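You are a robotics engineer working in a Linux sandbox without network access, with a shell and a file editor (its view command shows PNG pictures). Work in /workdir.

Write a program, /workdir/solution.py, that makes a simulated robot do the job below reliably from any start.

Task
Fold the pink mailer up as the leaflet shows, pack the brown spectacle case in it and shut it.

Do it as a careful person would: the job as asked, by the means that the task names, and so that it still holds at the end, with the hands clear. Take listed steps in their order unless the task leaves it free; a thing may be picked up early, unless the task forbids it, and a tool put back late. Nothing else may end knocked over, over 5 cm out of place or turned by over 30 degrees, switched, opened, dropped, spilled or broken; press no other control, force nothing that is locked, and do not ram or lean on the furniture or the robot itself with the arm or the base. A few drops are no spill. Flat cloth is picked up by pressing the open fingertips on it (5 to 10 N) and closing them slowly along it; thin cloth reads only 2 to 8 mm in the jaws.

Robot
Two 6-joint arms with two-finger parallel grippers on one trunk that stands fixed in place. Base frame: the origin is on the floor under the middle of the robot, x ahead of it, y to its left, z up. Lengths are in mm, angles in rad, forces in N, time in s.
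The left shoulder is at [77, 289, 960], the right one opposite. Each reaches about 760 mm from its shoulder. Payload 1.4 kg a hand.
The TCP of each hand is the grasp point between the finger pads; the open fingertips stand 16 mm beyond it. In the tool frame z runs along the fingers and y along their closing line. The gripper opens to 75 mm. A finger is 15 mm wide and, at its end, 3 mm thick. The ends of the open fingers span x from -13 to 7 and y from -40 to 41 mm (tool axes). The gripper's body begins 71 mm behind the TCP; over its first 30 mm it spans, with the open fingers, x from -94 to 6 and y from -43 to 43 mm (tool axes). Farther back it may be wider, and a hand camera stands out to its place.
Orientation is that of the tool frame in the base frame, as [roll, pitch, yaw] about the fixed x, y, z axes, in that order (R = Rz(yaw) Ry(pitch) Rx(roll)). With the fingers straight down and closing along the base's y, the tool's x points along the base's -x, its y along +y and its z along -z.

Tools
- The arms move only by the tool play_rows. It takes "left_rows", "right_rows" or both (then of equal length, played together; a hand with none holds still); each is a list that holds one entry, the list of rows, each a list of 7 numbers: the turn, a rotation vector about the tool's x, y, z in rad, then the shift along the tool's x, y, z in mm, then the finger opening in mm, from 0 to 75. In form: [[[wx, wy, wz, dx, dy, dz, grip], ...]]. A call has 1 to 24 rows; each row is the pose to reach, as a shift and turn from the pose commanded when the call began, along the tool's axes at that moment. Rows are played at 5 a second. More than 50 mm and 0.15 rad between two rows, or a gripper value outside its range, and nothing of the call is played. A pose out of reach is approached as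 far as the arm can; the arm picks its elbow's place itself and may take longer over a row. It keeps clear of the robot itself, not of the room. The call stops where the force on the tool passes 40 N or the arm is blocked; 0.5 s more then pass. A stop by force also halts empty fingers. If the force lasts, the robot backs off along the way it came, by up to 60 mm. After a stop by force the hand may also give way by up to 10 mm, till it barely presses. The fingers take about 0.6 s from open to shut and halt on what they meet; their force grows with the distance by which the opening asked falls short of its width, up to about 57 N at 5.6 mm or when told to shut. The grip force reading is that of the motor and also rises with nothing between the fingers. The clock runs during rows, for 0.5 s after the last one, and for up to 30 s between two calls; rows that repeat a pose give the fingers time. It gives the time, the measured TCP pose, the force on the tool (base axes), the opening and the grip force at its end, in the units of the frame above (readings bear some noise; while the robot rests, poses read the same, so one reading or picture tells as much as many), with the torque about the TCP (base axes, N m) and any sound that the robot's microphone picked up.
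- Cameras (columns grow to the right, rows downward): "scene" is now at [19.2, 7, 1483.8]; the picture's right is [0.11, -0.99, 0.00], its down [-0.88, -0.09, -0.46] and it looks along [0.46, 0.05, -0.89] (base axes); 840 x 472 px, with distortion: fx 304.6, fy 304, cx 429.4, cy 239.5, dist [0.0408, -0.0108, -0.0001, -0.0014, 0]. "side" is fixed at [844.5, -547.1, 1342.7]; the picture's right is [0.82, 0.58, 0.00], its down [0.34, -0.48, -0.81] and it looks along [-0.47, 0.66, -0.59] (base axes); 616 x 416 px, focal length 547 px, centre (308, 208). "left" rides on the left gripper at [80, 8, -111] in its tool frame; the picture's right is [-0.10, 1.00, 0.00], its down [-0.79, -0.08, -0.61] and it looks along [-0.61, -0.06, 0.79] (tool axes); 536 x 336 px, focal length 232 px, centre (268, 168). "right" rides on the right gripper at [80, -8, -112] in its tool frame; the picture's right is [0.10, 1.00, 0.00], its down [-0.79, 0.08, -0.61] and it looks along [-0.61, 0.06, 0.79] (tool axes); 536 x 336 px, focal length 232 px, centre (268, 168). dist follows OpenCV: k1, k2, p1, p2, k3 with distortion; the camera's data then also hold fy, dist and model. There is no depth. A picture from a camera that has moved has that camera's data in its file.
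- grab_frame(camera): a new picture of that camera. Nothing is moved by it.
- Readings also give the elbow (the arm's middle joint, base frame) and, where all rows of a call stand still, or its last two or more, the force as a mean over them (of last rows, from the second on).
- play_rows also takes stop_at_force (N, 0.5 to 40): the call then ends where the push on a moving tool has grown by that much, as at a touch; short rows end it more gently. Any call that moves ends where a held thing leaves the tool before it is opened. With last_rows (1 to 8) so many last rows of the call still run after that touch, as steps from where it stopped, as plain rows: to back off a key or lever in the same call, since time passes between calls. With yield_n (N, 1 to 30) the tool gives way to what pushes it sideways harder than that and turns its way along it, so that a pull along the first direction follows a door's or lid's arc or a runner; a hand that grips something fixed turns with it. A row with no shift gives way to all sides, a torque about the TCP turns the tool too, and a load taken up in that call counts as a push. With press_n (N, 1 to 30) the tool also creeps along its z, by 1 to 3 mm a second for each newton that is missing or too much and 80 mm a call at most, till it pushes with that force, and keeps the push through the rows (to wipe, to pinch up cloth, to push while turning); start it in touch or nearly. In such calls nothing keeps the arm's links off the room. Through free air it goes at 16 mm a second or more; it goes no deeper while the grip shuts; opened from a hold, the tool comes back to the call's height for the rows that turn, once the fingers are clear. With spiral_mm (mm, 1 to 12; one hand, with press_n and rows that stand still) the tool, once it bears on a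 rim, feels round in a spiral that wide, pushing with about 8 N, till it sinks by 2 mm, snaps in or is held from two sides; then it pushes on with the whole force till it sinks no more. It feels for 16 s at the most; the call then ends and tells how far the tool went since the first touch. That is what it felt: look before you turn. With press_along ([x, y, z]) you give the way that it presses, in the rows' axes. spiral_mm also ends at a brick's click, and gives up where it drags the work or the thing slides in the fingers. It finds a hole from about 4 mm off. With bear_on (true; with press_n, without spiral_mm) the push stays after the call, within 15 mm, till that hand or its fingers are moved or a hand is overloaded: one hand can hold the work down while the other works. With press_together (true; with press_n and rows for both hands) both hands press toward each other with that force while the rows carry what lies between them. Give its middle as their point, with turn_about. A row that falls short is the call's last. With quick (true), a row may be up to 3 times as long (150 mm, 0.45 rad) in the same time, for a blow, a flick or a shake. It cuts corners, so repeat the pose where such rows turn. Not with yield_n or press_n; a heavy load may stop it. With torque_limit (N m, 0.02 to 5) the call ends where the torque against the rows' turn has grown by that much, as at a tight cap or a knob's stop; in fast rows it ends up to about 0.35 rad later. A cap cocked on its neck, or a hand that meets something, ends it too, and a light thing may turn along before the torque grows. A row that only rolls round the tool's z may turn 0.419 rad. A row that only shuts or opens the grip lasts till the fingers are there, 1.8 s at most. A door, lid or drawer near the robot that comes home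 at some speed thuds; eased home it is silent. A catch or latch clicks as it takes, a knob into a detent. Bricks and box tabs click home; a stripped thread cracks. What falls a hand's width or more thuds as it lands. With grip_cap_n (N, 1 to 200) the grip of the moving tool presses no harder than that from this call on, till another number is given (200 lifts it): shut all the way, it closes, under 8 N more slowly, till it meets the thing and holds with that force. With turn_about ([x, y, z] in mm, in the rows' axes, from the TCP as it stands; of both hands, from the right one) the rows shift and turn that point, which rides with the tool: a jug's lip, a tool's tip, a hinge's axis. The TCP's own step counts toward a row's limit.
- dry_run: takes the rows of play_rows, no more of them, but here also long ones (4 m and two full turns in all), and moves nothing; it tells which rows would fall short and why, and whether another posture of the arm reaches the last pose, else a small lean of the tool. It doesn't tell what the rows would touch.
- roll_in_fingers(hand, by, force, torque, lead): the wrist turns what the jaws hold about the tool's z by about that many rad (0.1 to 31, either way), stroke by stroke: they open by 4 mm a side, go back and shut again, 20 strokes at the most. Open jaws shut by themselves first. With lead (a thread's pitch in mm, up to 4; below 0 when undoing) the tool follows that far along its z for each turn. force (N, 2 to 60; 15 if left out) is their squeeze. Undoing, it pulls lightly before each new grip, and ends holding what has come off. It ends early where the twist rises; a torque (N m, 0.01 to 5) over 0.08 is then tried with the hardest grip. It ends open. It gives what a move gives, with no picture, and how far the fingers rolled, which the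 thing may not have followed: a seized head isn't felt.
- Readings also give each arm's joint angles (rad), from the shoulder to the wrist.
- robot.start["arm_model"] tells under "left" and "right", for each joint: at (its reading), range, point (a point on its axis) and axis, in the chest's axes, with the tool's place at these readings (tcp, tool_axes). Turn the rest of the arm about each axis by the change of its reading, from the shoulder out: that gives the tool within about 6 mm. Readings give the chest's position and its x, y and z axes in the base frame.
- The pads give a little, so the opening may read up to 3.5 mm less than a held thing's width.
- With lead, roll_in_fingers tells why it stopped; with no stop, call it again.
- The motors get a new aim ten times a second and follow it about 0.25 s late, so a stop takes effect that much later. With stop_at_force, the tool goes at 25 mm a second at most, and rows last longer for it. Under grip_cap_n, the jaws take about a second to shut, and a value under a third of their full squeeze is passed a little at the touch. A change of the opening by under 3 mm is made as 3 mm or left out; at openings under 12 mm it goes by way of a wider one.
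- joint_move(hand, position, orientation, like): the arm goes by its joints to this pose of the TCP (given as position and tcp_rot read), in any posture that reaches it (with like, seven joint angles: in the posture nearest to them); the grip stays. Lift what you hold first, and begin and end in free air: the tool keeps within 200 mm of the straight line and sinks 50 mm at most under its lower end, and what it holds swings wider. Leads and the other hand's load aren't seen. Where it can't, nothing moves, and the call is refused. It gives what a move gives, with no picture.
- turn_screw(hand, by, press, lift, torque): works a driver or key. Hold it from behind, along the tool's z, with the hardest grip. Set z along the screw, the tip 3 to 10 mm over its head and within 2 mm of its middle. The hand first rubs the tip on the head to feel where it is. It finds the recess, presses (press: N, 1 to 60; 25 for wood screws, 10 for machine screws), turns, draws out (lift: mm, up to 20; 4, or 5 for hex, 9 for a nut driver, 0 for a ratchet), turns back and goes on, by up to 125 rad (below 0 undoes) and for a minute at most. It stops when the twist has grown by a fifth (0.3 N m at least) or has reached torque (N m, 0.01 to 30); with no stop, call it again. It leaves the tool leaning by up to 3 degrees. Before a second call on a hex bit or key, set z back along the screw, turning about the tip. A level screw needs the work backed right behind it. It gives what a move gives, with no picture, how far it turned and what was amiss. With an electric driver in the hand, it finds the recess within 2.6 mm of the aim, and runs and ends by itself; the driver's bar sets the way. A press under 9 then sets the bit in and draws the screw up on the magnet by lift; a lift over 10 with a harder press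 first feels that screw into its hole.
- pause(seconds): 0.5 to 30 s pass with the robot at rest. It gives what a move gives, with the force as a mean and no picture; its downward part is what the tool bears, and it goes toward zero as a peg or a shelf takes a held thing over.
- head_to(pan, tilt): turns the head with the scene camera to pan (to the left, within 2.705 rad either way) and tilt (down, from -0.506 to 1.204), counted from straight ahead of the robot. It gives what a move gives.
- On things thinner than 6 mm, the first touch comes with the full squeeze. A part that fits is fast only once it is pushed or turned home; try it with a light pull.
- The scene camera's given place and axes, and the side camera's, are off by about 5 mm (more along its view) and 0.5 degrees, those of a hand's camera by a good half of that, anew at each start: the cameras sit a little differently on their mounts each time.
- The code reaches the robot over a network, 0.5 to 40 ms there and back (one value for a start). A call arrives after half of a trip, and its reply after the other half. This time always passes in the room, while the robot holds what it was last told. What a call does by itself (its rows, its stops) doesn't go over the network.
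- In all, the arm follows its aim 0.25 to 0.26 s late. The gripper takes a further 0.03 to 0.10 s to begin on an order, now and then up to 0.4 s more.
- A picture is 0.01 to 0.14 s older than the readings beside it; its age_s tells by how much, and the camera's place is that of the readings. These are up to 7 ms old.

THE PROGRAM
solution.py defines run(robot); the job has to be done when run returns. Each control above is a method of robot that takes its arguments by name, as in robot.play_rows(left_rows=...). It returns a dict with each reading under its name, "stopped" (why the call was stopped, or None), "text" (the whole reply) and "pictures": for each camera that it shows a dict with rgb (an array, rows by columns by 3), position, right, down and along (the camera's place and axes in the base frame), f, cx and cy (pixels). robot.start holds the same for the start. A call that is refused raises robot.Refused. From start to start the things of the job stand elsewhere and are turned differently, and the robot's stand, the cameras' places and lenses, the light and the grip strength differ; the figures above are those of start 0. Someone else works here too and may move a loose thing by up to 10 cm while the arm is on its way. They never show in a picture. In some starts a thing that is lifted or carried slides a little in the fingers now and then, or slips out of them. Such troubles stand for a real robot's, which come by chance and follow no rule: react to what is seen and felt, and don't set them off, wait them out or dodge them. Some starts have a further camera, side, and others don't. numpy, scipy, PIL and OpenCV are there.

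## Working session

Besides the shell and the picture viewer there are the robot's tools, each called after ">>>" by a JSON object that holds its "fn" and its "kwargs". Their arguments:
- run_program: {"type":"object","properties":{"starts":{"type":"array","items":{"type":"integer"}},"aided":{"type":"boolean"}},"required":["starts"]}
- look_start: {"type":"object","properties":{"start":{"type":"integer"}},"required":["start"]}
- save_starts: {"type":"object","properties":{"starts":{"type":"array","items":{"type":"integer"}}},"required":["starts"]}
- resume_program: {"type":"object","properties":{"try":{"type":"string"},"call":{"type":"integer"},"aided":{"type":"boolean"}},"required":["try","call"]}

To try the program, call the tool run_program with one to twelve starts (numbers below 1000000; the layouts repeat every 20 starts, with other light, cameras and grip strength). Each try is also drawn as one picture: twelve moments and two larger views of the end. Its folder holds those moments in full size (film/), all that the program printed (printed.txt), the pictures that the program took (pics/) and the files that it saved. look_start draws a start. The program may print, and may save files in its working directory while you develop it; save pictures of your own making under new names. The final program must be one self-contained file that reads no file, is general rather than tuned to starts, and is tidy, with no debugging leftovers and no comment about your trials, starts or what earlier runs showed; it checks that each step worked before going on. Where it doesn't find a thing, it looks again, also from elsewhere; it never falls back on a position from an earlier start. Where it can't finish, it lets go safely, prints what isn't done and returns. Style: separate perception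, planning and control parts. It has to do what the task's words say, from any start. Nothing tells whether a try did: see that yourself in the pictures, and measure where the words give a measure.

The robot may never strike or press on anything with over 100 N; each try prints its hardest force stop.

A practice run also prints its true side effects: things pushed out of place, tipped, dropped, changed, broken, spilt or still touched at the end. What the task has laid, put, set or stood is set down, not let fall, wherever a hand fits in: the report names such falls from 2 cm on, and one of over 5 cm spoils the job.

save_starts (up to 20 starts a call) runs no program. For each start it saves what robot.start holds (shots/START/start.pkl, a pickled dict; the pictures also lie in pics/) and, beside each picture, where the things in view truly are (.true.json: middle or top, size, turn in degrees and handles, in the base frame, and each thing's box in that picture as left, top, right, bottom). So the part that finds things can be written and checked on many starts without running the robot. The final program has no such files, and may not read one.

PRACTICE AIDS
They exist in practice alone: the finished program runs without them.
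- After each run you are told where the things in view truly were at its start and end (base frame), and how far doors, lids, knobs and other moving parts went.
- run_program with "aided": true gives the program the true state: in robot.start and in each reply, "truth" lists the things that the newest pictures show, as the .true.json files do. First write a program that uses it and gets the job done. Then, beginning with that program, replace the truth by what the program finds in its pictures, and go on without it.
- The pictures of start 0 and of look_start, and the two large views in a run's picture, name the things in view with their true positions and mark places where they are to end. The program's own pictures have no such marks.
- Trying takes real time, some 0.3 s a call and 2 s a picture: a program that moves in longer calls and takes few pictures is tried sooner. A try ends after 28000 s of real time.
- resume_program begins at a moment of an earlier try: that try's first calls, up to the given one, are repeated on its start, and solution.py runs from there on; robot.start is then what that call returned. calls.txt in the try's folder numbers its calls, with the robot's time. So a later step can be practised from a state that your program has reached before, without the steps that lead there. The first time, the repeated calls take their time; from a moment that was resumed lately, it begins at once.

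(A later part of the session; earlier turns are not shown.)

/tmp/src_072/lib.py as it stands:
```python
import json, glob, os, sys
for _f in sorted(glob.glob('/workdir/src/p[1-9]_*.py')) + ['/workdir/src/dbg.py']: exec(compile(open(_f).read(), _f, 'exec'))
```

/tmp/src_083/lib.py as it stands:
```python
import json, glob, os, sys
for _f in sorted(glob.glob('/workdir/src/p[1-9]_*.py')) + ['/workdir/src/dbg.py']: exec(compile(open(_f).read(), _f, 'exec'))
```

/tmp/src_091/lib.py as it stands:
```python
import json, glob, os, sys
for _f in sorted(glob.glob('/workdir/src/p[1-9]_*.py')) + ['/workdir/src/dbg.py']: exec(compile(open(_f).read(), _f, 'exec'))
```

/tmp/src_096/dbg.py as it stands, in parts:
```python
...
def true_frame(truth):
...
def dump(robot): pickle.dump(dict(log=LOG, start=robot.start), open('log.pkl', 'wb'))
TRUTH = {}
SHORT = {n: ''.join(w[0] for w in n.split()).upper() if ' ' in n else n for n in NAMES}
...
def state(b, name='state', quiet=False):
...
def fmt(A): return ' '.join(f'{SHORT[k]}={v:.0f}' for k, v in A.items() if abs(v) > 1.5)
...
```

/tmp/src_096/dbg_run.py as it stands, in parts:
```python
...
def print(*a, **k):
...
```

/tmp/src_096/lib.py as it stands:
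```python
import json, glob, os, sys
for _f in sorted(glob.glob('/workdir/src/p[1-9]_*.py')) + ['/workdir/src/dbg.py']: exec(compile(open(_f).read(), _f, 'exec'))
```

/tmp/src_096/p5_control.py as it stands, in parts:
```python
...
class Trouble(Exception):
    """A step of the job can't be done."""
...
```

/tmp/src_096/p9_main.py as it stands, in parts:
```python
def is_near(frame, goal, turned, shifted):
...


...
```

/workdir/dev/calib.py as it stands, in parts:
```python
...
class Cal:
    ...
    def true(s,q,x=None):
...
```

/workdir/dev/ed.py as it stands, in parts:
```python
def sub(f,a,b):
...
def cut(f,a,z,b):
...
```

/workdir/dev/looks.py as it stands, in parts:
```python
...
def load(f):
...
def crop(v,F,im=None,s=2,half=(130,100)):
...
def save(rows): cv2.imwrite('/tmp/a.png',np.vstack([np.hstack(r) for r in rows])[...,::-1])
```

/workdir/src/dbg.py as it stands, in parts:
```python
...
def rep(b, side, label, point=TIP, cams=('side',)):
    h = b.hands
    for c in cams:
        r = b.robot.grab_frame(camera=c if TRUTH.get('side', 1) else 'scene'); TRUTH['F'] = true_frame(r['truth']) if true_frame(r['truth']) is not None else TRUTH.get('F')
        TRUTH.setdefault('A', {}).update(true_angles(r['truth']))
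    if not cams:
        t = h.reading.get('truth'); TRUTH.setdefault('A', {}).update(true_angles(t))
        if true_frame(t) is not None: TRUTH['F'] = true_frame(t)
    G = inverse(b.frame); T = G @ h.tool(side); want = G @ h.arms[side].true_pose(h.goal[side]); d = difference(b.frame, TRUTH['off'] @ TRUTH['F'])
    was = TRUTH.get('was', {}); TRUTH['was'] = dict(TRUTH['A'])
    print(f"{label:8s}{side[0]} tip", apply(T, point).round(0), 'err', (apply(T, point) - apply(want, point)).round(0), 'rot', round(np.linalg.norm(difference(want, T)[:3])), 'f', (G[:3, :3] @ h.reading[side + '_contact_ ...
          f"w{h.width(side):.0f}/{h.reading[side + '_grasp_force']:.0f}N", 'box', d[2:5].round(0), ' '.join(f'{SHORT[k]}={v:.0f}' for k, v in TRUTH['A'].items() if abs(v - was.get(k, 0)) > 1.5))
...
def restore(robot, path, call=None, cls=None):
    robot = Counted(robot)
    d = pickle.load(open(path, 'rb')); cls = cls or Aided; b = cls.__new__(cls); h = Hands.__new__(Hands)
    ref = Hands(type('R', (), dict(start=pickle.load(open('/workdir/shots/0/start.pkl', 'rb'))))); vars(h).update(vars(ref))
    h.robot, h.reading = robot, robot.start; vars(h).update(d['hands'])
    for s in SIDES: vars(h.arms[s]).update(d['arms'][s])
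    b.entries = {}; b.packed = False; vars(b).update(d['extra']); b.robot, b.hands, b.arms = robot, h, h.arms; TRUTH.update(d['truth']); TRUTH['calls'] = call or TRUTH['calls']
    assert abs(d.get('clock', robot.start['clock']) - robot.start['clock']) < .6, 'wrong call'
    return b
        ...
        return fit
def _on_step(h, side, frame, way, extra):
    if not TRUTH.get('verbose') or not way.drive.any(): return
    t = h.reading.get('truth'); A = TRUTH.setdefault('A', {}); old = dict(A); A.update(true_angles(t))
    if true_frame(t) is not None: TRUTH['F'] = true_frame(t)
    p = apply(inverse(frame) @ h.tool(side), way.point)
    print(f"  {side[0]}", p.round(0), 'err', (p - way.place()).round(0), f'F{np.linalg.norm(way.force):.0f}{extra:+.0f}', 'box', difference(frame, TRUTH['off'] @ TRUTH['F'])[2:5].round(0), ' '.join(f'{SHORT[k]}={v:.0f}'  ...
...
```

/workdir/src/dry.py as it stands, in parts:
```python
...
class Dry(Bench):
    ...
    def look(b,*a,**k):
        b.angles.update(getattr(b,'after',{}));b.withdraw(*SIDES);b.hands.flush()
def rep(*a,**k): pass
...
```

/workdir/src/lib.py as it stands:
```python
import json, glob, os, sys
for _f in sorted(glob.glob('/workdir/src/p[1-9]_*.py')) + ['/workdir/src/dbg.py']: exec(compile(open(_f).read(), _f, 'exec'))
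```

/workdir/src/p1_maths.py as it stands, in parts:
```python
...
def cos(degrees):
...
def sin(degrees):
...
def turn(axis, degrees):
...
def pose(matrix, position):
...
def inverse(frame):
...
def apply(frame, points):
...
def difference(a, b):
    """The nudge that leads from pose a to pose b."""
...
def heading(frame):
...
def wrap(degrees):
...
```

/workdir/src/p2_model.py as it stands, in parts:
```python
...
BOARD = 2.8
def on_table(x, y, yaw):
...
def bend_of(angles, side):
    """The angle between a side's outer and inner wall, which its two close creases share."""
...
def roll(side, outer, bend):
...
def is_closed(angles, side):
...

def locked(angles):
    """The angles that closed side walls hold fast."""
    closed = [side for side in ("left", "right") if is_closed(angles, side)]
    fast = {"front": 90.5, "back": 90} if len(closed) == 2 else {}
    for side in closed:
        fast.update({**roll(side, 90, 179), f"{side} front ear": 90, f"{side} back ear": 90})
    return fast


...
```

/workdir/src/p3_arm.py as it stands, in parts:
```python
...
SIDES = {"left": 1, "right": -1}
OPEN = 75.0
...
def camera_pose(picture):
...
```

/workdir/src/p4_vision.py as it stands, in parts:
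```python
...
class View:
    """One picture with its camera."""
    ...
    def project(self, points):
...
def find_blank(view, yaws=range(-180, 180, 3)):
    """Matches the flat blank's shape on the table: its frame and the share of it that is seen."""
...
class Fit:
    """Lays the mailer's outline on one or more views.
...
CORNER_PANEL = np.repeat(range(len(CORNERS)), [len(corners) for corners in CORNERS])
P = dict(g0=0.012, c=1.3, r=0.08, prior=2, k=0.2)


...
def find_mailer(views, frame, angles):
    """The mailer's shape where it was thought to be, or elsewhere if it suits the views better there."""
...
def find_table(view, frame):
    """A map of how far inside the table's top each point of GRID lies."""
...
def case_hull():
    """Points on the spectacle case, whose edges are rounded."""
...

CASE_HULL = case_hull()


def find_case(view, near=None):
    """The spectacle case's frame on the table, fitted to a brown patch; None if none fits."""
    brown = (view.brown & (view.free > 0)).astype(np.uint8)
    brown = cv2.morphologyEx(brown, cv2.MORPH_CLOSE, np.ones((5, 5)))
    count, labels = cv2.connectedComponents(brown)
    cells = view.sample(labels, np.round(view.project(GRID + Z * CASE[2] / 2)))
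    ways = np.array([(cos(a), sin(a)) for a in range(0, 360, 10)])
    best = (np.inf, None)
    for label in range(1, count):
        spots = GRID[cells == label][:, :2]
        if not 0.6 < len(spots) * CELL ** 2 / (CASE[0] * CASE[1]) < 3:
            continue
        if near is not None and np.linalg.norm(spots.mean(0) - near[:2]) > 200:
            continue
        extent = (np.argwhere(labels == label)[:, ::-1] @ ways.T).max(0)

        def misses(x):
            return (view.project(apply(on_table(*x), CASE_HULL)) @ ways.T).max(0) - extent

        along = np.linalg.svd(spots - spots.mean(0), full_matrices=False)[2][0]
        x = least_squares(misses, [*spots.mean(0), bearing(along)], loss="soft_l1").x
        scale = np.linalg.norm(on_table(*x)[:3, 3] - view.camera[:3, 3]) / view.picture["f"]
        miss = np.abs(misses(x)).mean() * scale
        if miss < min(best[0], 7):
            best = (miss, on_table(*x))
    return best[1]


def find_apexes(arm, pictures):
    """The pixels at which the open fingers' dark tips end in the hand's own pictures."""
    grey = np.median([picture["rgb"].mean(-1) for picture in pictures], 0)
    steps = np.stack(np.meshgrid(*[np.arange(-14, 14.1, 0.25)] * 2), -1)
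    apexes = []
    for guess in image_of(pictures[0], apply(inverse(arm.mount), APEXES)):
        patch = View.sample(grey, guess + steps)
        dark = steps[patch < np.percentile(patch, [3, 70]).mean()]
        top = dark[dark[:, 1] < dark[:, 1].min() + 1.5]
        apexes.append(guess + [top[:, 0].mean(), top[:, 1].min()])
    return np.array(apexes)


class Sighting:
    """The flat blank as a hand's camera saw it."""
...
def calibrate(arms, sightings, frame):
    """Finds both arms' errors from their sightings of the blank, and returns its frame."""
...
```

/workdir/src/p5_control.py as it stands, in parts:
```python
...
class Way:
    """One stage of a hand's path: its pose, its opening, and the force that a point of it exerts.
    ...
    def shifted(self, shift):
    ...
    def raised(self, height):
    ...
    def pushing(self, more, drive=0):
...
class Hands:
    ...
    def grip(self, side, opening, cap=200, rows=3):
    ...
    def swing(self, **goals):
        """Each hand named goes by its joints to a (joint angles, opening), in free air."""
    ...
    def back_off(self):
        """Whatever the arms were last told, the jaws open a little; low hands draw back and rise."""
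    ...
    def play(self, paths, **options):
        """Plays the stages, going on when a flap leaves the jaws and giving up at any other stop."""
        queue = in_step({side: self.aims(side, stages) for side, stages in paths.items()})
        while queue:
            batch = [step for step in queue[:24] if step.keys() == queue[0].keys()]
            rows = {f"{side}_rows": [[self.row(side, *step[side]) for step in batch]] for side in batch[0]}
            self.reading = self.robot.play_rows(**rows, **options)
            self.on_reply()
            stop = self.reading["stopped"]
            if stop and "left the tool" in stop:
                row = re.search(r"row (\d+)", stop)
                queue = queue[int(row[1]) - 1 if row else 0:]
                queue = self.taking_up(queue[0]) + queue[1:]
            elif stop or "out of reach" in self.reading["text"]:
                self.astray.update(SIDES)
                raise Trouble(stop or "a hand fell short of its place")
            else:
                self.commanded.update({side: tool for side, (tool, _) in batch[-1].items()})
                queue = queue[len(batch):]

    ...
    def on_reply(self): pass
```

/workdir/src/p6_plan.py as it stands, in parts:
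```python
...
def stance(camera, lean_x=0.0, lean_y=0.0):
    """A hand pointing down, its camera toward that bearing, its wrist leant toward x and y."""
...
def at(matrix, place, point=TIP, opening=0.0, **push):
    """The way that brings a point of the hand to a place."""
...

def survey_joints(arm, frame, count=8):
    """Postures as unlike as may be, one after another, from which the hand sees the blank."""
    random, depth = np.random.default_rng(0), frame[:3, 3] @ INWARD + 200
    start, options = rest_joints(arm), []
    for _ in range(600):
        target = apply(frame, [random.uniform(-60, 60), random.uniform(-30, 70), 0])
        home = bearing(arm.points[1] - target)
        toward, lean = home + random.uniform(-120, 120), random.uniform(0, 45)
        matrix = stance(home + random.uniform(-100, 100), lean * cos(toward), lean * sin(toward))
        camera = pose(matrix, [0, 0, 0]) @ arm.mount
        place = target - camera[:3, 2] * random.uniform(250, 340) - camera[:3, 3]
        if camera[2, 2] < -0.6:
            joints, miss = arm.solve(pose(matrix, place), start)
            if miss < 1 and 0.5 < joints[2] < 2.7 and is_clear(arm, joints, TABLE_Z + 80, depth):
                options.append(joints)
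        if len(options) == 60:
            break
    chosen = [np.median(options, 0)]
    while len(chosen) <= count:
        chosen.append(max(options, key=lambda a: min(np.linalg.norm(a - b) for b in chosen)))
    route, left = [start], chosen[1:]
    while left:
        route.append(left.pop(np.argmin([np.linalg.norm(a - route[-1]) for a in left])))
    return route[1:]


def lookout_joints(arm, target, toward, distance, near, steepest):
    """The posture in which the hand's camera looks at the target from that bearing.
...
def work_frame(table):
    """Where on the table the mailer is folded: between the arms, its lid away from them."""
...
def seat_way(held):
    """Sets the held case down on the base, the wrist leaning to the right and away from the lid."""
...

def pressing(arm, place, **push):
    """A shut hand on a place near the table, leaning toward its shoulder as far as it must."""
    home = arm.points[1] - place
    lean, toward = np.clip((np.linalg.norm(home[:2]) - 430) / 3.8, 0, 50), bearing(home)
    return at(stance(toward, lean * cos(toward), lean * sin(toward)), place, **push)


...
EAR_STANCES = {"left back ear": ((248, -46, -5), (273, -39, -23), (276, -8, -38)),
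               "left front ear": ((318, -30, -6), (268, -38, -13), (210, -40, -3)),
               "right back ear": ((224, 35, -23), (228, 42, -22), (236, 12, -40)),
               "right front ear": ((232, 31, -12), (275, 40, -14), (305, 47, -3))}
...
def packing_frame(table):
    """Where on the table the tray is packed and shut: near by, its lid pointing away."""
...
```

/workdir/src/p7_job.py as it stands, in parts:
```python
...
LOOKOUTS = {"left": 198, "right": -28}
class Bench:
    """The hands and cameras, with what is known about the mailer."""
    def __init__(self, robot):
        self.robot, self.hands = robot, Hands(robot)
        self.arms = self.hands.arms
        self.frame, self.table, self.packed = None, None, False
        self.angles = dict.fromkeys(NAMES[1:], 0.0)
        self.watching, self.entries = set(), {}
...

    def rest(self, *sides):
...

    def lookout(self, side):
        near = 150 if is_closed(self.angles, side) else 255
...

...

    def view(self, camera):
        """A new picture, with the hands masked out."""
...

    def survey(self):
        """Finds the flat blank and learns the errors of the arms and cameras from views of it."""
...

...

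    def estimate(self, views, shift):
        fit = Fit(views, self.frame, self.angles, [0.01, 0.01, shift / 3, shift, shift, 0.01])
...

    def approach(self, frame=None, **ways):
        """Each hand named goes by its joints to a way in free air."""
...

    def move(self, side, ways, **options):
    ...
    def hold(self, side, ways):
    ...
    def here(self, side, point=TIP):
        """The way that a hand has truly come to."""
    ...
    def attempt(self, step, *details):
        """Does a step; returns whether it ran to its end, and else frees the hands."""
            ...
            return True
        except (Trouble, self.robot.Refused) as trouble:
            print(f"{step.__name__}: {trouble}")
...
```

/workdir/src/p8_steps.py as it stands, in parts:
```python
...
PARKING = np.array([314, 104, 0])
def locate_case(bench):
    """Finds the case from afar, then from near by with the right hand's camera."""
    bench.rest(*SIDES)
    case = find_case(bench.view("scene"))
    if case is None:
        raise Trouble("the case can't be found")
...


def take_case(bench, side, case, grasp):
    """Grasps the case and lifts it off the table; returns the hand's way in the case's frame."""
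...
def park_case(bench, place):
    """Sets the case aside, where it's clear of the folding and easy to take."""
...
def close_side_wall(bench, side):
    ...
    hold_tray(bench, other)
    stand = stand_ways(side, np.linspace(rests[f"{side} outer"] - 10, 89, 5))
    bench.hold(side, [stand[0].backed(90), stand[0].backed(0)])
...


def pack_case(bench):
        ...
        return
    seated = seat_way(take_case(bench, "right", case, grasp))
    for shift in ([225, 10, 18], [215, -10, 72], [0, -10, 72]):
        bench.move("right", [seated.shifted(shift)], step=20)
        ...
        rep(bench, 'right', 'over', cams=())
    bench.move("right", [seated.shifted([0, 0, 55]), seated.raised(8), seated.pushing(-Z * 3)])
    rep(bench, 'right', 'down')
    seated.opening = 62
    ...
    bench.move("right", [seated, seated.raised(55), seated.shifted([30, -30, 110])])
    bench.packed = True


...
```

```bash
cd /workdir; sed -n '/^def holding/,/^def packing_frame/p' src/p6_plan.py | tail -n +8
```

```text
def blend(angle, marks, *stances):
    """The stance that lies among those given as the angle does among their marks."""
    return stance(*(np.interp(angle, marks, values) for values in zip(*stances)))


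def scoop_ways(rests, angles):
    """Open jaws reach over the lid's left rim, and the lower one takes it up."""
    def way(angle):
        matrix = blend(angle, [15, 88], (270, -62, -10), (235, -69, -20))
        return folding(rests, {"back": angle}, "back", (-82, 128), matrix, pad(matrix, -Z), OPEN)

    return [way(angle) for angle in angles]


def braced(hold, ways):
    """The ways of a holding hand that takes up the sideways push of the other one."""
    return [hold.pushing(-0.7 * way.force * [1, 1, 0]) for way in ways]


def back_wall_ways(rests, angles):
    def way(angle):
        matrix = blend(angle, [45, 100, 135, 160], (278, -55, -6), (268, -52, 14), (268, -46, 14), (268, -24, 8))
        spot = [np.interp(angle, [70, 120], ends) for ends in ([-77, -68], [126, 110])]
        return folding(rests, {"back": angle}, "back", spot, matrix)

    return [way(angle) for angle in angles]


def squaring_ways(rests):
    """The left hand comes in behind the back wall and pushes it upright."""
    ways = [folding(rests, {"back": angle}, "back", (-77, 100), blend(angle, [60, 95], (285, -44, 13), (280, -44, 8)),
                    TIP_EDGE) for angle in np.linspace(rests["back"] - 8, 96, 5)]
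    behind = ways[0].shifted([0, 8, 0])
    return [behind.shifted([-85, -55, 65]), behind.shifted([-58, -4, 12]), behind], ways


def front_grasp(side):
    return at(flanking(side, 23), [-33 * SIDES[side], -56.5, 30], opening=36)


def front_wall_ways(rests, angles):
    def way(angle):
        matrix = blend(angle, [60, 110], (23, 39, -25), (23, 39, -45))
        return rolling(rests, {"front": angle}, "front", np.array([62, -108.0]), matrix, 20, 1)

    return [way(angle) for angle in angles]


def finger_edges(side, opening):
    """Points along the four long edges of one finger."""
    corners = finger_corners(side, opening).reshape(-1, 4, 3)
    return np.vstack([np.linspace(a, b, 6).reshape(-1, 3) for a, b in zip(corners[:3], corners[1:])])


def nudging(rests, folds, panel, spot, matrix, finger=0, opening=0):
    """Shut fingers, or the one given, push on a panel's outside with whichever part leads.

    The spot is where the tip lies over the panel.
    """
    index = NAMES.index(panel)
    points = np.vstack([finger_edges(side, opening) for side in ([finger] if finger else (1, -1))])
    axes = panel_poses({**rests, **folds})[index, :3, :3]
    flat = (points - TIP - Y * finger * opening / 2) @ matrix.T @ axes + [*spot, 0]
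    lead = np.where(panel_at(flat) == index, flat[:, 2], -np.inf).argmax()
    return folding(rests, folds, panel, flat[lead, :2], matrix, points[lead], opening)


def ear_way(rests, ear, angle, matrix):
    spot = [np.interp(angle, [70, 130], ends) for ends in ([138, 135], [69, 76])]
    return nudging(rests, {ear: angle}, ear, np.sign(PANELS[ear][3][0]) * spot, matrix)


EAR_STANCES = {"left back ear": ((248, -46, -5), (273, -39, -23), (276, -8, -38)),
               "left front ear": ((318, -30, -6), (268, -38, -13), (210, -40, -3)),
               "right back ear": ((224, 35, -23), (228, 42, -22), (236, 12, -40)),
               "right front ear": ((232, 31, -12), (275, 40, -14), (305, 47, -3))}
EAR_HOLDS = {"right": ((78, 0), 14, -5, 36, -4), "left": ((-65, -3), 14, 186, -20, 0)}


def ear_ways(rests, ear, angles):
    return [ear_way(rests, ear, angle, blend(angle, [20, 70, 158], *EAR_STANCES[ear])) for angle in angles]


WALL_HOLDS = {"left": ((-42, -6), 17, 270, -10, -23), "right": ((32, -12), 17, 268, 8, -24)}


def astride(side, out, height, opening, lean, tilt=30):
    """Jaws astride a side flap, placed by the tip of the outer finger and leaning outward."""
    s = -SIDES[side]
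    matrix = turn(Y, lean * s) @ stance(270, 0, -tilt)
    return at(matrix, [out * s, 0, height], pad(matrix, X * s, opening), opening)


def roll_grasp(side):
    return astride(side, 112, 24, 36, 0, 40)


def on_outer_wall(angle, radius):
    """How far out and how high a place on a side wall's outer face lies."""
    return (98 + radius * cos(angle) + BOARD / 2 * sin(angle),
            BOARD / 2 + radius * sin(angle) - BOARD / 2 * cos(angle))


def sheathing(side, push, *row):
    deeper, lift = turn(Y, -row[3] * SIDES[side]) @ -Z, turn(Y, -row[3] * SIDES[side]) @ X * SIDES[side]
    return astride(side, *row).pushing(push * (deeper + 0.7 * lift), deeper)


def sheathe_ways(side):
    """Open jaws slide over the lifted side flap as far as its top crease, raising it a little."""
    return [sheathing(side, *row) for row in ((0, 220, 7, 36, 42, 5), (1, 196, 7, 36, 42, 5), (3, 172, 6, 34, 42, 8),
                                              (2, 162, 11, 30, 40, 14), (3, 153, 19, 27, 35, 21), (3, 145, 26, 24, 30, 27))]


def clamp_ways(side, radius):
    """The jaws close on the flap, their tips that far from the outer wall's foot."""
    return [sheathing(side, push, *on_outer_wall(34, radius), opening, 27) for push, opening in ((3, 21), (2, 13), (2, 5))]


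def crease_ways(side, radius):
    """The shut jaws keep the flap straight while they lay the outer wall down and take it up again."""
    ways = []
    for angle, lean, push in ((26, 14, -2), (17, 2, -3), (8, -9, -4), (3, -18, -6), (15, -14, 0),
                              (35, -12, 1), (52, -12, 2), (64, -12, 2), (50, -4, 0), (34, 8, 0)):
        way = astride(side, *np.add(on_outer_wall(angle, radius), [0, 1]), 3, lean)
        ways.append(way.pushing(turn(Y, angle * SIDES[side]) @ Z * push))
    return ways


def stand_ways(side, angles):
    """With the flap between the wide open jaws, the outer finger stands the outer wall up."""
    inward = [turn(Y, angle * SIDES[side]) @ Z for angle in angles]
    return [astride(side, *on_outer_wall(angle, 43), OPEN, 45, np.interp(angle, [30, 75], [18, 30]))
            .pushing(2 * way, way) for angle, way in zip(angles, inward)]


def roll_over_ways(side):
    """The outer finger backs the outer wall while the inner one takes the inner wall down."""
    return [astride(side, 100, height, opening, lean).pushing(-Z * press + X * SIDES[side], -Z)
            for height, opening, lean, press in ((47, 58, 46, 0), (46, 48, 34, 1), (43, 45, 18, 2), (37, 42, 7, 3),
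                                                 (30, 36, 2, 3), (24, 30, 0, 3), (21, 23, 0, 2))]


def crimp_way(side, lean, squeeze, press):
    """The jaws, shut on the roll, lean inward, so that the inner finger drags the inner wall down."""
    s, depth = -SIDES[side], 30
    opening = (8.4 + depth * sin(lean)) / cos(lean)
    way = astride(side, 99.4, 52, opening, -lean)
    corner = way.point - Z * depth / cos(30)
    return at(way.tool[:3, :3], way.place() - Y * depth * sin(30) / cos(30), corner, force=-Z * press,
              torque=-Y * s * squeeze * (depth + 4) * min(lean / 6, 1))


def flanking(side, lean):
    """A hand that comes in from its own side of the mailer, its jaws astride the lid."""
    s = -SIDES[side]
    return stance(90 - 90 * s, lean * s)


def flap_grip_ways(rests, side, flap):
    """Open jaws slide over the edge of one of the lid's flaps."""
    s = -SIDES[side]
    spot, lean = ((22 * s, 238), 42) if flap == "tuck" else ((110 * s, 165), 52)
    flat = {**rests, flap: 0, "back": 90, "lid": 0}
    way = at(flanking(side, lean), apply(panel_poses(flat)[NAMES.index(flap)], [*spot, 0]), opening=40)
    return [turned(flat, rests, flap, way.backed(length)) for length in (85, 45, 0)]


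def turned(rests, folds, panel, way):
    """The way of a hand that rides on a panel, once creases are folded to new angles."""
    before, after = (panel_poses(angles)[NAMES.index(panel)] for angles in (rests, {**rests, **folds}))
    return Way(after @ inverse(before) @ way.tool, way.opening)


WING_FOLDS = [{"left wing": angle, "right wing": angle} for angle in (20, 36, 53, 70, 86, 42)]
TUCK_FOLDS = [{"tuck": angle} for angle in (20, 34, 48, 62, 76, 37)]


def wing_way(rests, side, angle, swung):
    """One finger takes a wing round; as the hand swings (0 to 1), the other gets behind the lid.

    Unswung, it bears on the wing's edge and so pushes the light mailer only sideways.
    """
    s, wing = -SIDES[side], f"{side} wing"
    matrix = between(pose(turn(Y, 32 * s) @ stance(270, 0, -40), 0), pose(flanking(side, 55), 0), swung)
    radius = np.interp(angle, [30, 80], [31, 28])
    opening = radius * sin(max(angle, 90)) + np.interp(angle, [100, 130], [13, 7])
    way = nudging(rests, {wing: angle}, wing, (s * (87.5 + radius), 168), matrix[:3, :3], s, opening)
    push = -X * s * np.interp(angle - rests[wing], [0, 45], [0, 2.5]) * sin(max(angle, 90))
    return Way(way.tool, opening, way.point, push, -X * s)


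def wing_ways(rests, side):
    """The ways by which a hand comes to a bent wing, takes it round to the lid, and lets it go."""
    s = -SIDES[side]
    stages = [*((angle, 0) for angle in np.linspace(rests[f"{side} wing"] - 12, 92, 6)),
              (93, 0.25), (94, 0.5), (95, 0.75), *((angle, 1) for angle in (97, 112, 127, 142, 155, 166))]
    ways = [wing_way(rests, side, *stage) for stage in stages]
    matrix = ways[-1].tool[:3, :3]
    out = [at(matrix, [x * s, y, 113], pad(matrix, Y, opening), opening)
           for x, y, opening in ((64, 62, 22), (72, 63, 42), (82, 66, 66))]
    return ([ways[0].shifted([40 * s, -20, 40]), ways[0].shifted([12 * s, 0, 0]), ways[0]],
            ways[1:], [*out, out[-1].backed(70)])


def on_lid(folds, x, y):
    """A place on the outside of the lid or its tuck flap."""
    panel = "tuck" if y > PANELS["tuck"][1][1] else "lid"
    return apply(panel_poses({"back": 90, **folds})[NAMES.index(panel)], [x, y, -BOARD / 2])


LID_AJAR = 58


def lid_crease_ways(rests):
    """The right hand takes the lid down, first by its tuck flap, where a push is steep enough not to slide it."""
    keys = [(-5, 0, 252, 25, 25, 0), (6, 8, 251, 24, 28, 0.7), (20, 12, 249, 21, 33, 0.9), (42, 10, 246, 16, 38, 0.9),
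            (60, 10, 243, 12, 40, 1), (78, 10, 240, 8, 40, 1)]
    ways = []
    for lid, bent, y, back, lean, force in through(keys, 9):
        if lid > rests["lid"] - 12:
            folds = {"lid": lid, "tuck": rests["tuck"] + bent}
            ways.append(at(turn(X, back) @ flanking("right", lean), on_lid(folds, 10, y), TIP_EDGE,
                           force=turn(X, min(lid + folds["tuck"], 90)) @ -Y * force))
    return ways


def lid_way(lid, force, radius=56):
    """The left hand bears on the lid."""
    down = turn(X, lid) @ -Y
    return at(flanking("left", 50), on_lid({"lid": lid}, -10, 107.5 + radius), TIP_EDGE,
              force=down * force, drive=down)


def hook_way(lid, force, backing=0.0, slack=0.0):
    """One finger of the left hand backs the mailer, and the other one bears on the lid, but for the slack."""
    front, rear = on_lid({"lid": lid}, 10, 161), np.array([10, 58.5, 41])
    opening = min(np.linalg.norm(rear - front) / cos(16) + slack, OPEN)
    matrix = turn(X, bearing((rear - front)[1:])) @ turn(Z, 16) @ flanking("left", 57)
    down = turn(X, lid) @ -Y
    return at(matrix, front, TIP_EDGE - Y * (opening / 2 - slack), opening, force=down * force - Y * backing, drive=down)


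def tuck_crease_ways(rests):
    """Both hands' ways: the back of the right one's fingers takes the tuck flap in by its edge."""
    lefts, rights = [], []
    for tuck in (*np.linspace(rests["tuck"], 128, 10), 128):
        slope, force = LID_AJAR + tuck, np.interp(tuck - rests["tuck"], [-5, 45], [0, 5.5])
        edge, lean = on_lid({"lid": LID_AJAR, "tuck": tuck}, -8, 262.5), np.interp(slope, [135, 160, 188], [2, 14, 30])
        depth, push = min(12, edge[2] - 62), turn(X, lean - 24) @ Y
        tip = edge - Z * depth - Y * (2.5 + depth * np.interp(slope, [135, 175], [0.3, -0.1]))
        rights.append(at(turn(X, lean) @ flanking("right", 45), tip, TIP_EDGE, force=push * force, drive=push))
        bearing_down = np.interp(slope, [110, 188], [0.8, 4.5])
        lefts.append(hook_way(LID_AJAR + 2, bearing_down, 0.8 * force - 0.35 * bearing_down))
    return lefts, rights


def tuck_in_ways(rests):
    """Both hands' ways: the right one's tip takes the tuck flap in by its face and rides down with it.

    The tip keeps its hold at first only while the lid springs against it, so the hook bears late.
    """
    lefts, rights, bent = [], [], rests["tuck"]
    for lid, tuck, slack, back in ((48, bent - 12, 11, 20), (55, bent + 3, 11, 20), (62, bent + 12, 11, 22), (62, 82, 11, 26),
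                                   (60, 92, 10, 30), (58, 101, 4, 32), (57, 110, 0, 32), (56, 119, 0, 32), (56, 119, 0, 32), (56, 119, 0, 32),
                                   (62, 119, 0, 32), (67, 119, 0, 34), (71, 117, 0, 36), (73, 112, 0, 38), (73, 102, 0, 40)):
        way = folding({**rests, "back": 90}, {"lid": lid, "tuck": tuck}, "tuck", (-8, 248), turn(X, back) @ flanking("right", 35),
                      TIP_EDGE - Y * 2.5)
        rights.append(way if tuck > bent else way.shifted(0))
        lefts.append(hook_way(59 if slack else lid + 2, 0 if slack else 1.5, max(way.force[1] - 1.5, 0), slack))
    return lefts, rights


def packing_frame(table):
```

```bash
cd /workdir; ls runs/099_start23/pics/*.png | wc -l; ls -l --time-style=full-iso runs/099_start23/look*.pkl | awk '{print substr($7,1,8)}' | tr '\n' ' '; grep LOOK runs/099_start23/out.txt | awk '{print $3,$4}' | tr '\n' ';'; cat brief; du -sh runs; df -h /workdir | tail -1; free -g | head -2
```

```text
129
22:41:34 22:42:32 22:43:10 22:44:00 22:44:28 22:45:20 22:45:51 22:46:42 22:47:50 22:48:56 22:50:15 22:51:22 22:53:09 22:55:00 22:55:17 22:55:41 22:55:58 22:56:24 22:56:41 22:57:04 22:57:21 22:57:47 58 t99;78 t130;98 t153;116 t187;128 t211;146 t247;166 t271;184 t305;208 t345;234 t388;263 t437;293 t478;332 t539;371 t602;382 t616;394 t634;405 t648;417 t666;428 t680;440 t698;451 t712;463 t730;#!/bin/sh
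# brief RUN : one line per step
for d in /workdir/runs/$1*; do echo "=== $d"; grep -h '~~\|^LOOK\|^>>\|TROUBLE\|^case\|^calib\|^[a-z_]*: \|!!' $d/out.txt | python3 -c "
import sys,re
old={};pre=''
for l in sys.stdin:
    l=l.rstrip()
    if l.startswith('>>'): pre+=l[3:]+' ';continue
    if l.startswith('LOOK'):
        A=dict(re.findall(r'(\w+)=(-?\d+)',l));ch=' '.join(f'{k}={v}' for k,v in {**{k:'0' for k in old},**A}.items() if abs(int(v)-int(old.get(k,0)))>2);old=A
        m=re.match(r'LOOK(\d+) call (\d+) t(\d+) at (\S+) moved (\[.*?\]) vs (\[.*?\]) (\S+)',l);c=re.search(r'case.*',l)
        sq=lambda s:re.sub(r'[ .]+',' ',s).replace('[ ','[').replace(' ]',']').replace('-0','0')
        print(f'{m[1]}@{m[2]} {pre}{m[4]} {sq(m[5])} {ch}',sq(c[0]) if c else '');pre=''
    else: print('   ',re.sub(r'the commanded pose is now the measured one|approached as far as the arm can','',l.strip())[:150])
"; tail -3 $d/printed.txt 2>/dev/null; done
1.5G	runs
/dev/vda        252G  3.2G   78G   4% /
               total        used        free      shared  buff/cache   available
Mem:               3           0           2           0           0           3
```

```bash
cd /workdir/src; python3 - <<'E'
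exec(open('/workdir/dev/ed.py').read())
# --- vision tidy
s=open('p4_vision.py').read()
for k,v in dict(g0='0.012',c='1.3',r='0.08',prior='2',k='0.2').items(): s=s.replace(f"P['{k}']",v)
s=s.replace("P = dict(g0=0.012, c=1.3, r=0.08, prior=2, k=0.2)\n","")
s=s.replace("    ways = np.array([(cos(a), sin(a)) for a in range(0, 360, 10)])\n","").replace("@ ways.T","@ COMPASS.T")
s=s.replace("CASE_HULL = case_hull()\n","CASE_HULL = case_hull()\nCOMPASS = np.array([(cos(a), sin(a)) for a in range(0, 360, 10)])\n")
open('p4_vision.py','w').write(s)
sub('p4_vision.py','def find_apexes','''def find_packed_case(views, frame):
    """The case's pose in the tray's frame, though the walls hide parts of it; None if it isn't there."""
    def placed(x):
        return pose(turn(Z, x[2]), [x[0], x[1], BOARD])

    extents = {}
    for view in views:
        tray = view.project(apply(frame, list(product((-90, 90), (-55, 55), (0, 52)))))
        inside = cv2.fillConvexPoly(0 * view.free, cv2.convexHull(np.round(tray).astype(np.int32)), 1)
        pixels = np.argwhere(cv2.blur(1.0 * inside * view.brown, (7, 7)) > 0.5)[:, ::-1]
        if len(pixels) > 100:
            extents[view] = (pixels @ COMPASS.T).max(0)

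    def misses(x):
        hull = apply(frame @ placed(x), CASE_HULL)
        hidden = np.concatenate([(view.project(hull) @ COMPASS.T).max(0) - extent for view, extent in extents.items()])
        return np.minimum(hidden, 0.5 * np.log1p(np.abs(hidden)))

    return placed(least_squares(misses, [0, 0, 0], loss="soft_l1").x) if len(extents) > 1 else None


def find_apexes''')
# --- bench
cut('p7_job.py','    def survey(self)','    def approach','''    def sight(self, side, frame, seed):
        """A hand's camera looks at the flat blank from many postures."""
        sightings = []
        for joints in survey_joints(self.arms[side], frame, seed):
            try:
                self.hands.swing(**{side: (joints, OPEN)})
            except Trouble:
                continue
            view = self.view(side)
            guess, _ = find_blank(view, heading(frame) + np.arange(-12, 13, 3))
            fit = Fit([view], guess, {}, [4, 4, 4, 15, 15, 15], reaches=(24, 16, 8, 4, 2.5))
            if fit.share > 0.65:
                sightings.append(Sighting(self.hands.joints(side), view, fit))
        self.rest(side)
        return sightings

    def overlook(self):
        """With the hands out of the way, the scene camera finds the flat blank."""
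        self.rest(*SIDES)
        scene = self.view("scene")
        self.frame = Fit([scene], find_blank(scene)[0], self.angles, [0.01, 0.01, 4, 10, 10, 0.01]).frame
        return scene

    def survey(self):
        """Learns the errors of the arms and cameras from views of the blank, which has to lie still."""
        self.overlook()
        for seed in range(4):
            frame = self.frame
            sightings = {side: self.sight(side, frame, seed) for side in SIDES}
            scene = self.overlook()
            if is_near(self.frame, frame, 2, 5) and min(map(len, sightings.values())) > 4 - seed:
                frame, miss = calibrate(self.arms, sightings, frame)
                print('calibrated', [len(s) for s in sightings.values()], round(miss, 2))
                if miss < 1.6 + 0.5 * seed:
                    scene.slack = np.array([0.5, 0.5, 0.5, 6, 6, 8])
                    self.scene = scene.camera = Fit([scene], frame, {}, np.full(6, 0.01)).cameras[0]
                    self.frame, self.table = frame, find_table(scene, frame)
                    return
        raise Trouble("the flat mailer can't be made out")

    def look(self):
        """Takes the hands off and finds the mailer anew; again if it has moved far or isn't made out."""
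        for aside in (0, 0, 12, 24):
            self.withdraw(aside)
            views = [self.view(camera) for camera in (*SIDES, "scene")]
            for view in views:
                view.slack = np.array([0.2, 0.2, 0.2, 1.5, 1.5, 1.5])
            former, shape = self.frame, self.estimate(views)
            self.frame = shape.frame
            if shape.share > 0.55 - aside / 100 and is_near(shape.frame, former, 15, 35):
                self.angles = shape.angles
                if is_tray(self.angles) and self.angles["lid"] < 25:
                    self.case = find_packed_case(views, self.frame)
                return
        raise Trouble("the mailer can't be made out")

    def estimate(self, views):
        return find_mailer(views, self.frame, self.angles)

''')
cut('p7_job.py','    def lookout(self','    def view(self','''    def lookout(self, side, aside=0):
        toward = heading(self.frame) + LOOKOUTS[side] + aside * SIDES[side]
        near = 150 if is_closed(self.angles, side) else 255
        return lookout_joints(self.arms[side], apply(self.frame, [0, 25, 50]), toward, 420, near, 44)

    def withdraw(self, aside=0):
        """The hands go to where their cameras overlook the mailer."""
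        goals = {side: (self.lookout(side, aside), OPEN) for side in SIDES}
        try:
            self.hands.swing(**goals)
        except Trouble:
            self.hands.back_off()
            self.rest(*SIDES)
            self.hands.swing(**{side: (self.lookout(side, aside + 12), OPEN) for side in SIDES})
        self.watching = set(SIDES)

''')
sub('p7_job.py',"self.frame, self.table, self.packed = None, None, False","self.frame, self.table, self.case = None, None, None")
sub('p7_job.py',"except (Trouble, self.robot.Refused) as trouble","except Trouble as trouble")
sub('p5_control.py','''            self.reading = self.robot.play_rows(**rows, **options)
            self.on_reply()
            stop = self.reading["stopped"]
''','''            try:
                self.reading = self.robot.play_rows(**rows, **options)
                self.on_reply()
                stop = self.reading["stopped"]
            except self.robot.Refused as refusal:
                stop = str(refusal)
''')
sub('dry.py',"b.withdraw(*SIDES)","b.withdraw()")
sub('p6_plan.py',"def survey_joints(arm, frame, count=8)","def survey_joints(arm, frame, seed, count=8)")
sub('p6_plan.py',"default_rng(0)","default_rng(seed)")
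sub('p2_model.py','def locked(','''def is_tray(angles):
    return is_closed(angles, "left") and is_closed(angles, "right")


def lift_of(angles, side):
    """How far a side's flap stands off the table, as the bend that would raise its edge as high."""
    return 2 * angles[f"{side} outer"] + bend_of(angles, side)


def locked(''')
cut('p2_model.py','    closed = [side for side in ("left"','    return fast','''    fast = {"front": 90.5, "back": 90} if is_tray(angles) else {}
    for side in ("left", "right"):
        if is_closed(angles, side):
            fast.update({**roll(side, 90, 179), f"{side} front ear": 90, f"{side} back ear": 90})
''')
sub('p8_steps.py','''    bench.rest(*SIDES)
    bench.frame = find_blank(bench.view("scene"))[0]
''','    bench.overlook()\n')
sub('p8_steps.py',"    bench.packed = True\n","")
sub('p8_steps.py','np.linspace(rests[f"{side} outer"] - 10, 89, 5)','np.linspace(min(rests[f"{side} outer"], 25) - 10, 89, 5)')
sub('p8_steps.py','''    seated = seat_way(take_case(bench, "right", case, grasp))
''','''    seated = seat_way(take_case(bench, "right", case, grasp))
''')
sub('p8_steps.py','''    bench.move("right", [seated.shifted([0, 0, 55]), seated.raised(8), seated.pushing(-Z * 3)])
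''','''    bench.move("right", [seated.raised(55)])
    seat_case(bench, seated)


def centre_case(bench):
    """Takes the packed case again and sets it in the middle, so that the wings have room."""
    grasp = packed_grasp(bench.case)
    bench.hold("right", [grasp.shifted([30, -30, 110]), grasp.raised(55), grasp])
    bench.hands.grip("right", 0, 30, 3)
    held = Way(bench.here("right").tool, 0)
    bench.move("right", [held.raised(6)])
    seat_case(bench, seat_way(Way(inverse(bench.case) @ held.tool)))


def seat_case(bench, seated):
    bench.move("right", [seated.raised(8), seated.pushing(-Z * 3)])
''')
sub('p6_plan.py','def pressing(','''def packed_grasp(case):
    return Way(case @ at(turn(X, 10) @ stance(0, 20), [0, 0, 12]).tool, 64)


def pressing(''')
open('p9_main.py','w').write('''

class Task:
    """A step with its details, whether it is done, and how often it may be tried."""

    def __init__(self, done, tries, step, *details):
        self.done, self.tries, self.step, self.details = done, tries, step, details
        self.name = " ".join([*step.__name__.split("_"), *(word for word in details if isinstance(word, str))])


class Aid(Task):
    """A task that only prepares the next one, and is passed over when its tries are spent."""


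def wall_tasks(bench, work):
    angles = bench.angles
    if angles["back"] < 25:
        slack = 1 if lift_of(angles, "left") < 12 else 1.8
        yield Aid(is_near(bench.frame, work, 6 * slack, 18 * slack), 8, slide_blank, work)
        for side in SIDES:
            yield Task(lift_of(angles, side) > 13, 6, lift_side_flap, side)
    yield Task(angles["front"] > 13, 5, lift_front_wall)
    yield Task(angles["back"] > 30, 4, scoop_back_wall)
    eased = 18 * any(angles[ear] > 50 for ear in EAR_STANCES)
    yield Task(angles["back"] > 62 - eased, 4, raise_back_wall)
    yield Task(angles["front"] > 70 - eased, 4, raise_front_wall)


def side_tasks(bench, work):
    angles = bench.angles
    yield Aid(is_near(bench.frame, work, 8, 22), 2, shift_tray, work)
    for side in SIDES:
        enough = 50 if lift_of(angles, "right") > 65 else 66
        ears = [ear for ear in (f"{side} back ear", f"{side} front ear") if angles[ear] < enough]
        yield Task(not ears, 4, fold_ears, side, ears)
    for side in ("right", "left"):
        yield Task(lift_of(angles, side) > 65, 4, crease_side_wall, side)
        yield Aid(is_closed(angles, "right") or angles["back"] > 74 and angles["front"] > 82, 3, square_walls)
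        yield Task(is_closed(angles, side), 5, close_side_wall, side)


def packing_tasks(bench):
    angles, packing = bench.angles, packing_frame(bench.table)
    yield Task(bench.case is not None, 5, pack_case)
    yield Aid(abs(bench.case[0, 3]) < 8 or angles["right wing"] > 25, 2, centre_case)
    yield Aid(is_near(bench.frame, packing, 8, 22), 2, shift_tray, packing)
    yield Task(min(angles["left wing"], angles["right wing"]) > 28, 3, bend_wings)
    for side in SIDES:
        yield Task(angles[f"{side} wing"] > 80, 3, double_wing, side)
    yield Task(angles["tuck"] > 20, 3, bend_tuck)
    yield Task(False, 3, crease_lid)


def agenda(bench):
    """The tasks in the leaflet's order, as the mailer now stands."""
    angles, work = bench.angles, work_frame(bench.table)
    if not is_tray(angles):
        yield from wall_tasks(bench, work)
        yield from side_tasks(bench, work)
    if angles["lid"] < 25:
        yield from packing_tasks(bench)
    yield Task(angles["tuck"] > 50, 4, fold_tuck)
    yield Task(angles["lid"] > 68, 6, shut_lid)
    yield Task(angles["lid"] > 87, 3, press_lid)


def work_through(bench):
    """Does the first task that isn't done and looks at what came of it, till none is left."""
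    tries, aids = Counter(), Counter()
    while True:
        task = next((task for task in agenda(bench) if not task.done and aids[task.name] < task.tries), None)
        if task is None:
            return
        if isinstance(task, Aid):
            aids[task.name] += 1
        else:
            tries[task.name] += 1
            aids.clear()
        if tries[task.name] > task.tries:
            raise Trouble(f"the step '{task.name}' doesn't succeed")
        print('>>', task.name, tries[task.name] + aids[task.name])
        bench.attempt(task.step, *task.details)
        bench.look()


def do_job(bench):
    bench.survey()
    park_case(bench, apply(work_frame(bench.table), PARKING))
    bench.overlook()
    bench.look()
    work_through(bench)
    bench.rest(*SIDES)
''')
cut('dbg.py','    def estimate(self, views, shift)','def _on_step','''    def estimate(self, views):
        t = time.process_time(); S = Bench.estimate(self, views); t = time.process_time() - t
        ref = TRUTH['off'] @ TRUTH['F']; A = {**self.angles, **TRUTH['A']}
        n = TRUTH['n'] = TRUTH.get('n', 0) + 1
        pickle.dump(dict(views=[(v.picture, v.camera, v.table_colour, v.free) for v in views], before=(self.frame, self.angles), frame=ref, angles=A, truth=TRUTH['T'], off=TRUTH['off']), open(f'look{n:02d}.pkl', 'wb'))
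        red = lambda a: {**{k: v for k, v in a.items() if 'top' not in k}, **{s + ' inner': lift_of(a, s) for s in SIDES}}
        err = ' '.join(f'{SHORT[k]}{v - red(A)[k]:+.0f}' for k, v in red(S.angles).items() if abs(v - red(A)[k]) > (3.5 if k in ('back', 'lid', 'front') else 6))
        print(f"LOOK{n} call {TRUTH.get('calls')} t{self.hands.reading['clock']:.0f} at {S.frame[0,3]:.0f},{S.frame[1,3]:.0f},{heading(S.frame):.0f} moved", difference(self.frame, S.frame)[2:5].round(0), 'vs', difference(ref, S.frame)[2:5].round(0), f'{S.share:.2f}', fmt(A), f'cpu{t:.0f}', 'ERR', err)
        return S
    def look(self):
        Bench.look(self); state(self, f"s{TRUTH['n']:02d}", quiet=True)
        c = apply(inverse(TRUTH['F']), TRUTH['C']['centre'])
        if is_tray(self.angles) and self.angles['lid'] < 25 and (self.case is not None or abs(c[0]) < 150):
            print('packed', c.round(), round(wrap(2 * (TRUTH['C']['yaw'] - heading(TRUTH['F']))) / 2), 'seen', self.case is not None and np.r_[self.case[:2, 3], heading(self.case)].round())
''')
sub('dbg.py',"    h = b.hands\n    for c in cams:","    h = b.hands; cams = cams if TRUTH.get('pics') else ()\n    for c in cams:")
sub('dbg.py',"b.packed = False","b.case = None")
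sub('dbg.py',"'go_on'","'work_through'")
sub('../brief',"{ch}',sq(c[0]) if c else '')","{ch}',('vs'+m[6]) if max(abs(float(x)) for x in m[6][1:-1].split())>3 else '',m[7] if float(m[7])<.7 else '',l[l.index('ERR'):] if re.search(r'ERR \\S',l) else '')")
sub('../brief',"^case\\|","^case\\|^packed\\|")
E
cd ..; cat > dev/t/i5.py <<'E'
exec(open('/workdir/dev/looks.py').read())
import glob
for f in ['091_start1/look18','091_start1/look19','091_start1/look21','091_start1/look24','094_start1/look25']+[g[14:-4] for g in sorted(glob.glob('/workdir/runs/07[4-9]*/look*.pkl'))][::3]:
    d,vs=load('/workdir/runs/'+f+'.pkl');c=find_packed_case(vs,d['frame']);t=[x for x in d['truth'] if 'spectacle' in x['name']]
    print(f,c is not None and np.r_[c[:2,3],heading(c)].round(),t and (apply(inverse(true_frame(d['truth'])),t[0]['centre']).round(),round(wrap(2*(t[0]['yaw']-heading(true_frame(d['truth']))))/2)))
import json
bad=0
for n in [*range(20),*range(40,60),22,23,26,27]:
    st=pickle.load(open(f'/workdir/shots/{n}/start.pkl','rb'));p=st['pictures']['scene'];v=View(p,camera_pose(p));T=json.load(open(f'/workdir/shots/{n}/pics/000_scene.true.json'));T=T if isinstance(T,list) else T['things']
    F,s=find_blank(v,range(-180,180,5));c=find_case(v);t=[x for x in T if 'spectacle' in x['name']];d=difference(true_frame(T),F)[2:5]
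    dc=None if c is None or not t else np.linalg.norm(c[:2,3]-t[0]['centre'][:2])
    if abs(d[0])>6 or abs(d).max()>25 or dc is None or dc>25: print(n,d.round(),round(s,2),dc,bool(t))
E
export OMP_NUM_THREADS=1 OPENBLAS_NUM_THREADS=1; time python3 dev/t/i5.py
```

```text
091_start1/look18 False (array([303., 102.,  16.]), 81)
091_start1/look19 [-2. -0.  0.] (array([-2.,  1., 19.]), 1)
091_start1/look21 [-4.  2. -0.] (array([-4.,  2., 19.]), 1)
091_start1/look24 [-5.  4. -0.] (array([-4.,  1., 19.]), 2)
094_start1/look25 [-3.  5.  0.] (array([-3.,  4., 19.]), 1)
074_start0/look22 [-3. 25. -2.] (array([-2., 23., 19.]), -3)
076_start0/look22 [-3. 24. -2.] (array([-2., 22., 19.]), -2)
077_start0/look25 [ 1. -6. -3.] (array([-4., 15., 19.]), -2)
079_start0/look26 False (array([-2., 22., 19.]), -2)
3 [ 0. -3.  1.] 0.82 None True
7 [ 2. -6.  5.] 0.81 None True
10 [ 2. -0. -9.] 0.88 None True
17 [-1.  0.  9.] 0.92 None True
19 [ 2. 14. -1.] 0.77 None True
47 [  2. -11.  -9.] 0.65 None True
real	0m35.561s
user	0m34.956s
sys	0m0.186s
```

```bash
cd /workdir; cat > dev/t/i6.py <<'E'
exec(open('/workdir/dev/looks.py').read())
import json
R=[[],[]]
for n in [3,7,10,17,19,47]:
    st=pickle.load(open(f'/workdir/shots/{n}/start.pkl','rb'));p=st['pictures']['scene'];v=View(p,camera_pose(p));T=json.load(open(f'/workdir/shots/{n}/pics/000_scene.true.json'));T=T if isinstance(T,list) else T['things']
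    t=[x for x in T if 'spectacle' in x['name']][0];F=on_table(*t['centre'][:2],0)
    R[0].append(crop(v,F,half=(55,45))[0]);R[1].append(crop(v,F,(np.dstack([v.brown,v.free,v.pink])*255).astype(np.uint8),half=(55,45))[0])
save(R)
E
python3 dev/t/i6.py
```

```text
(no output)
```

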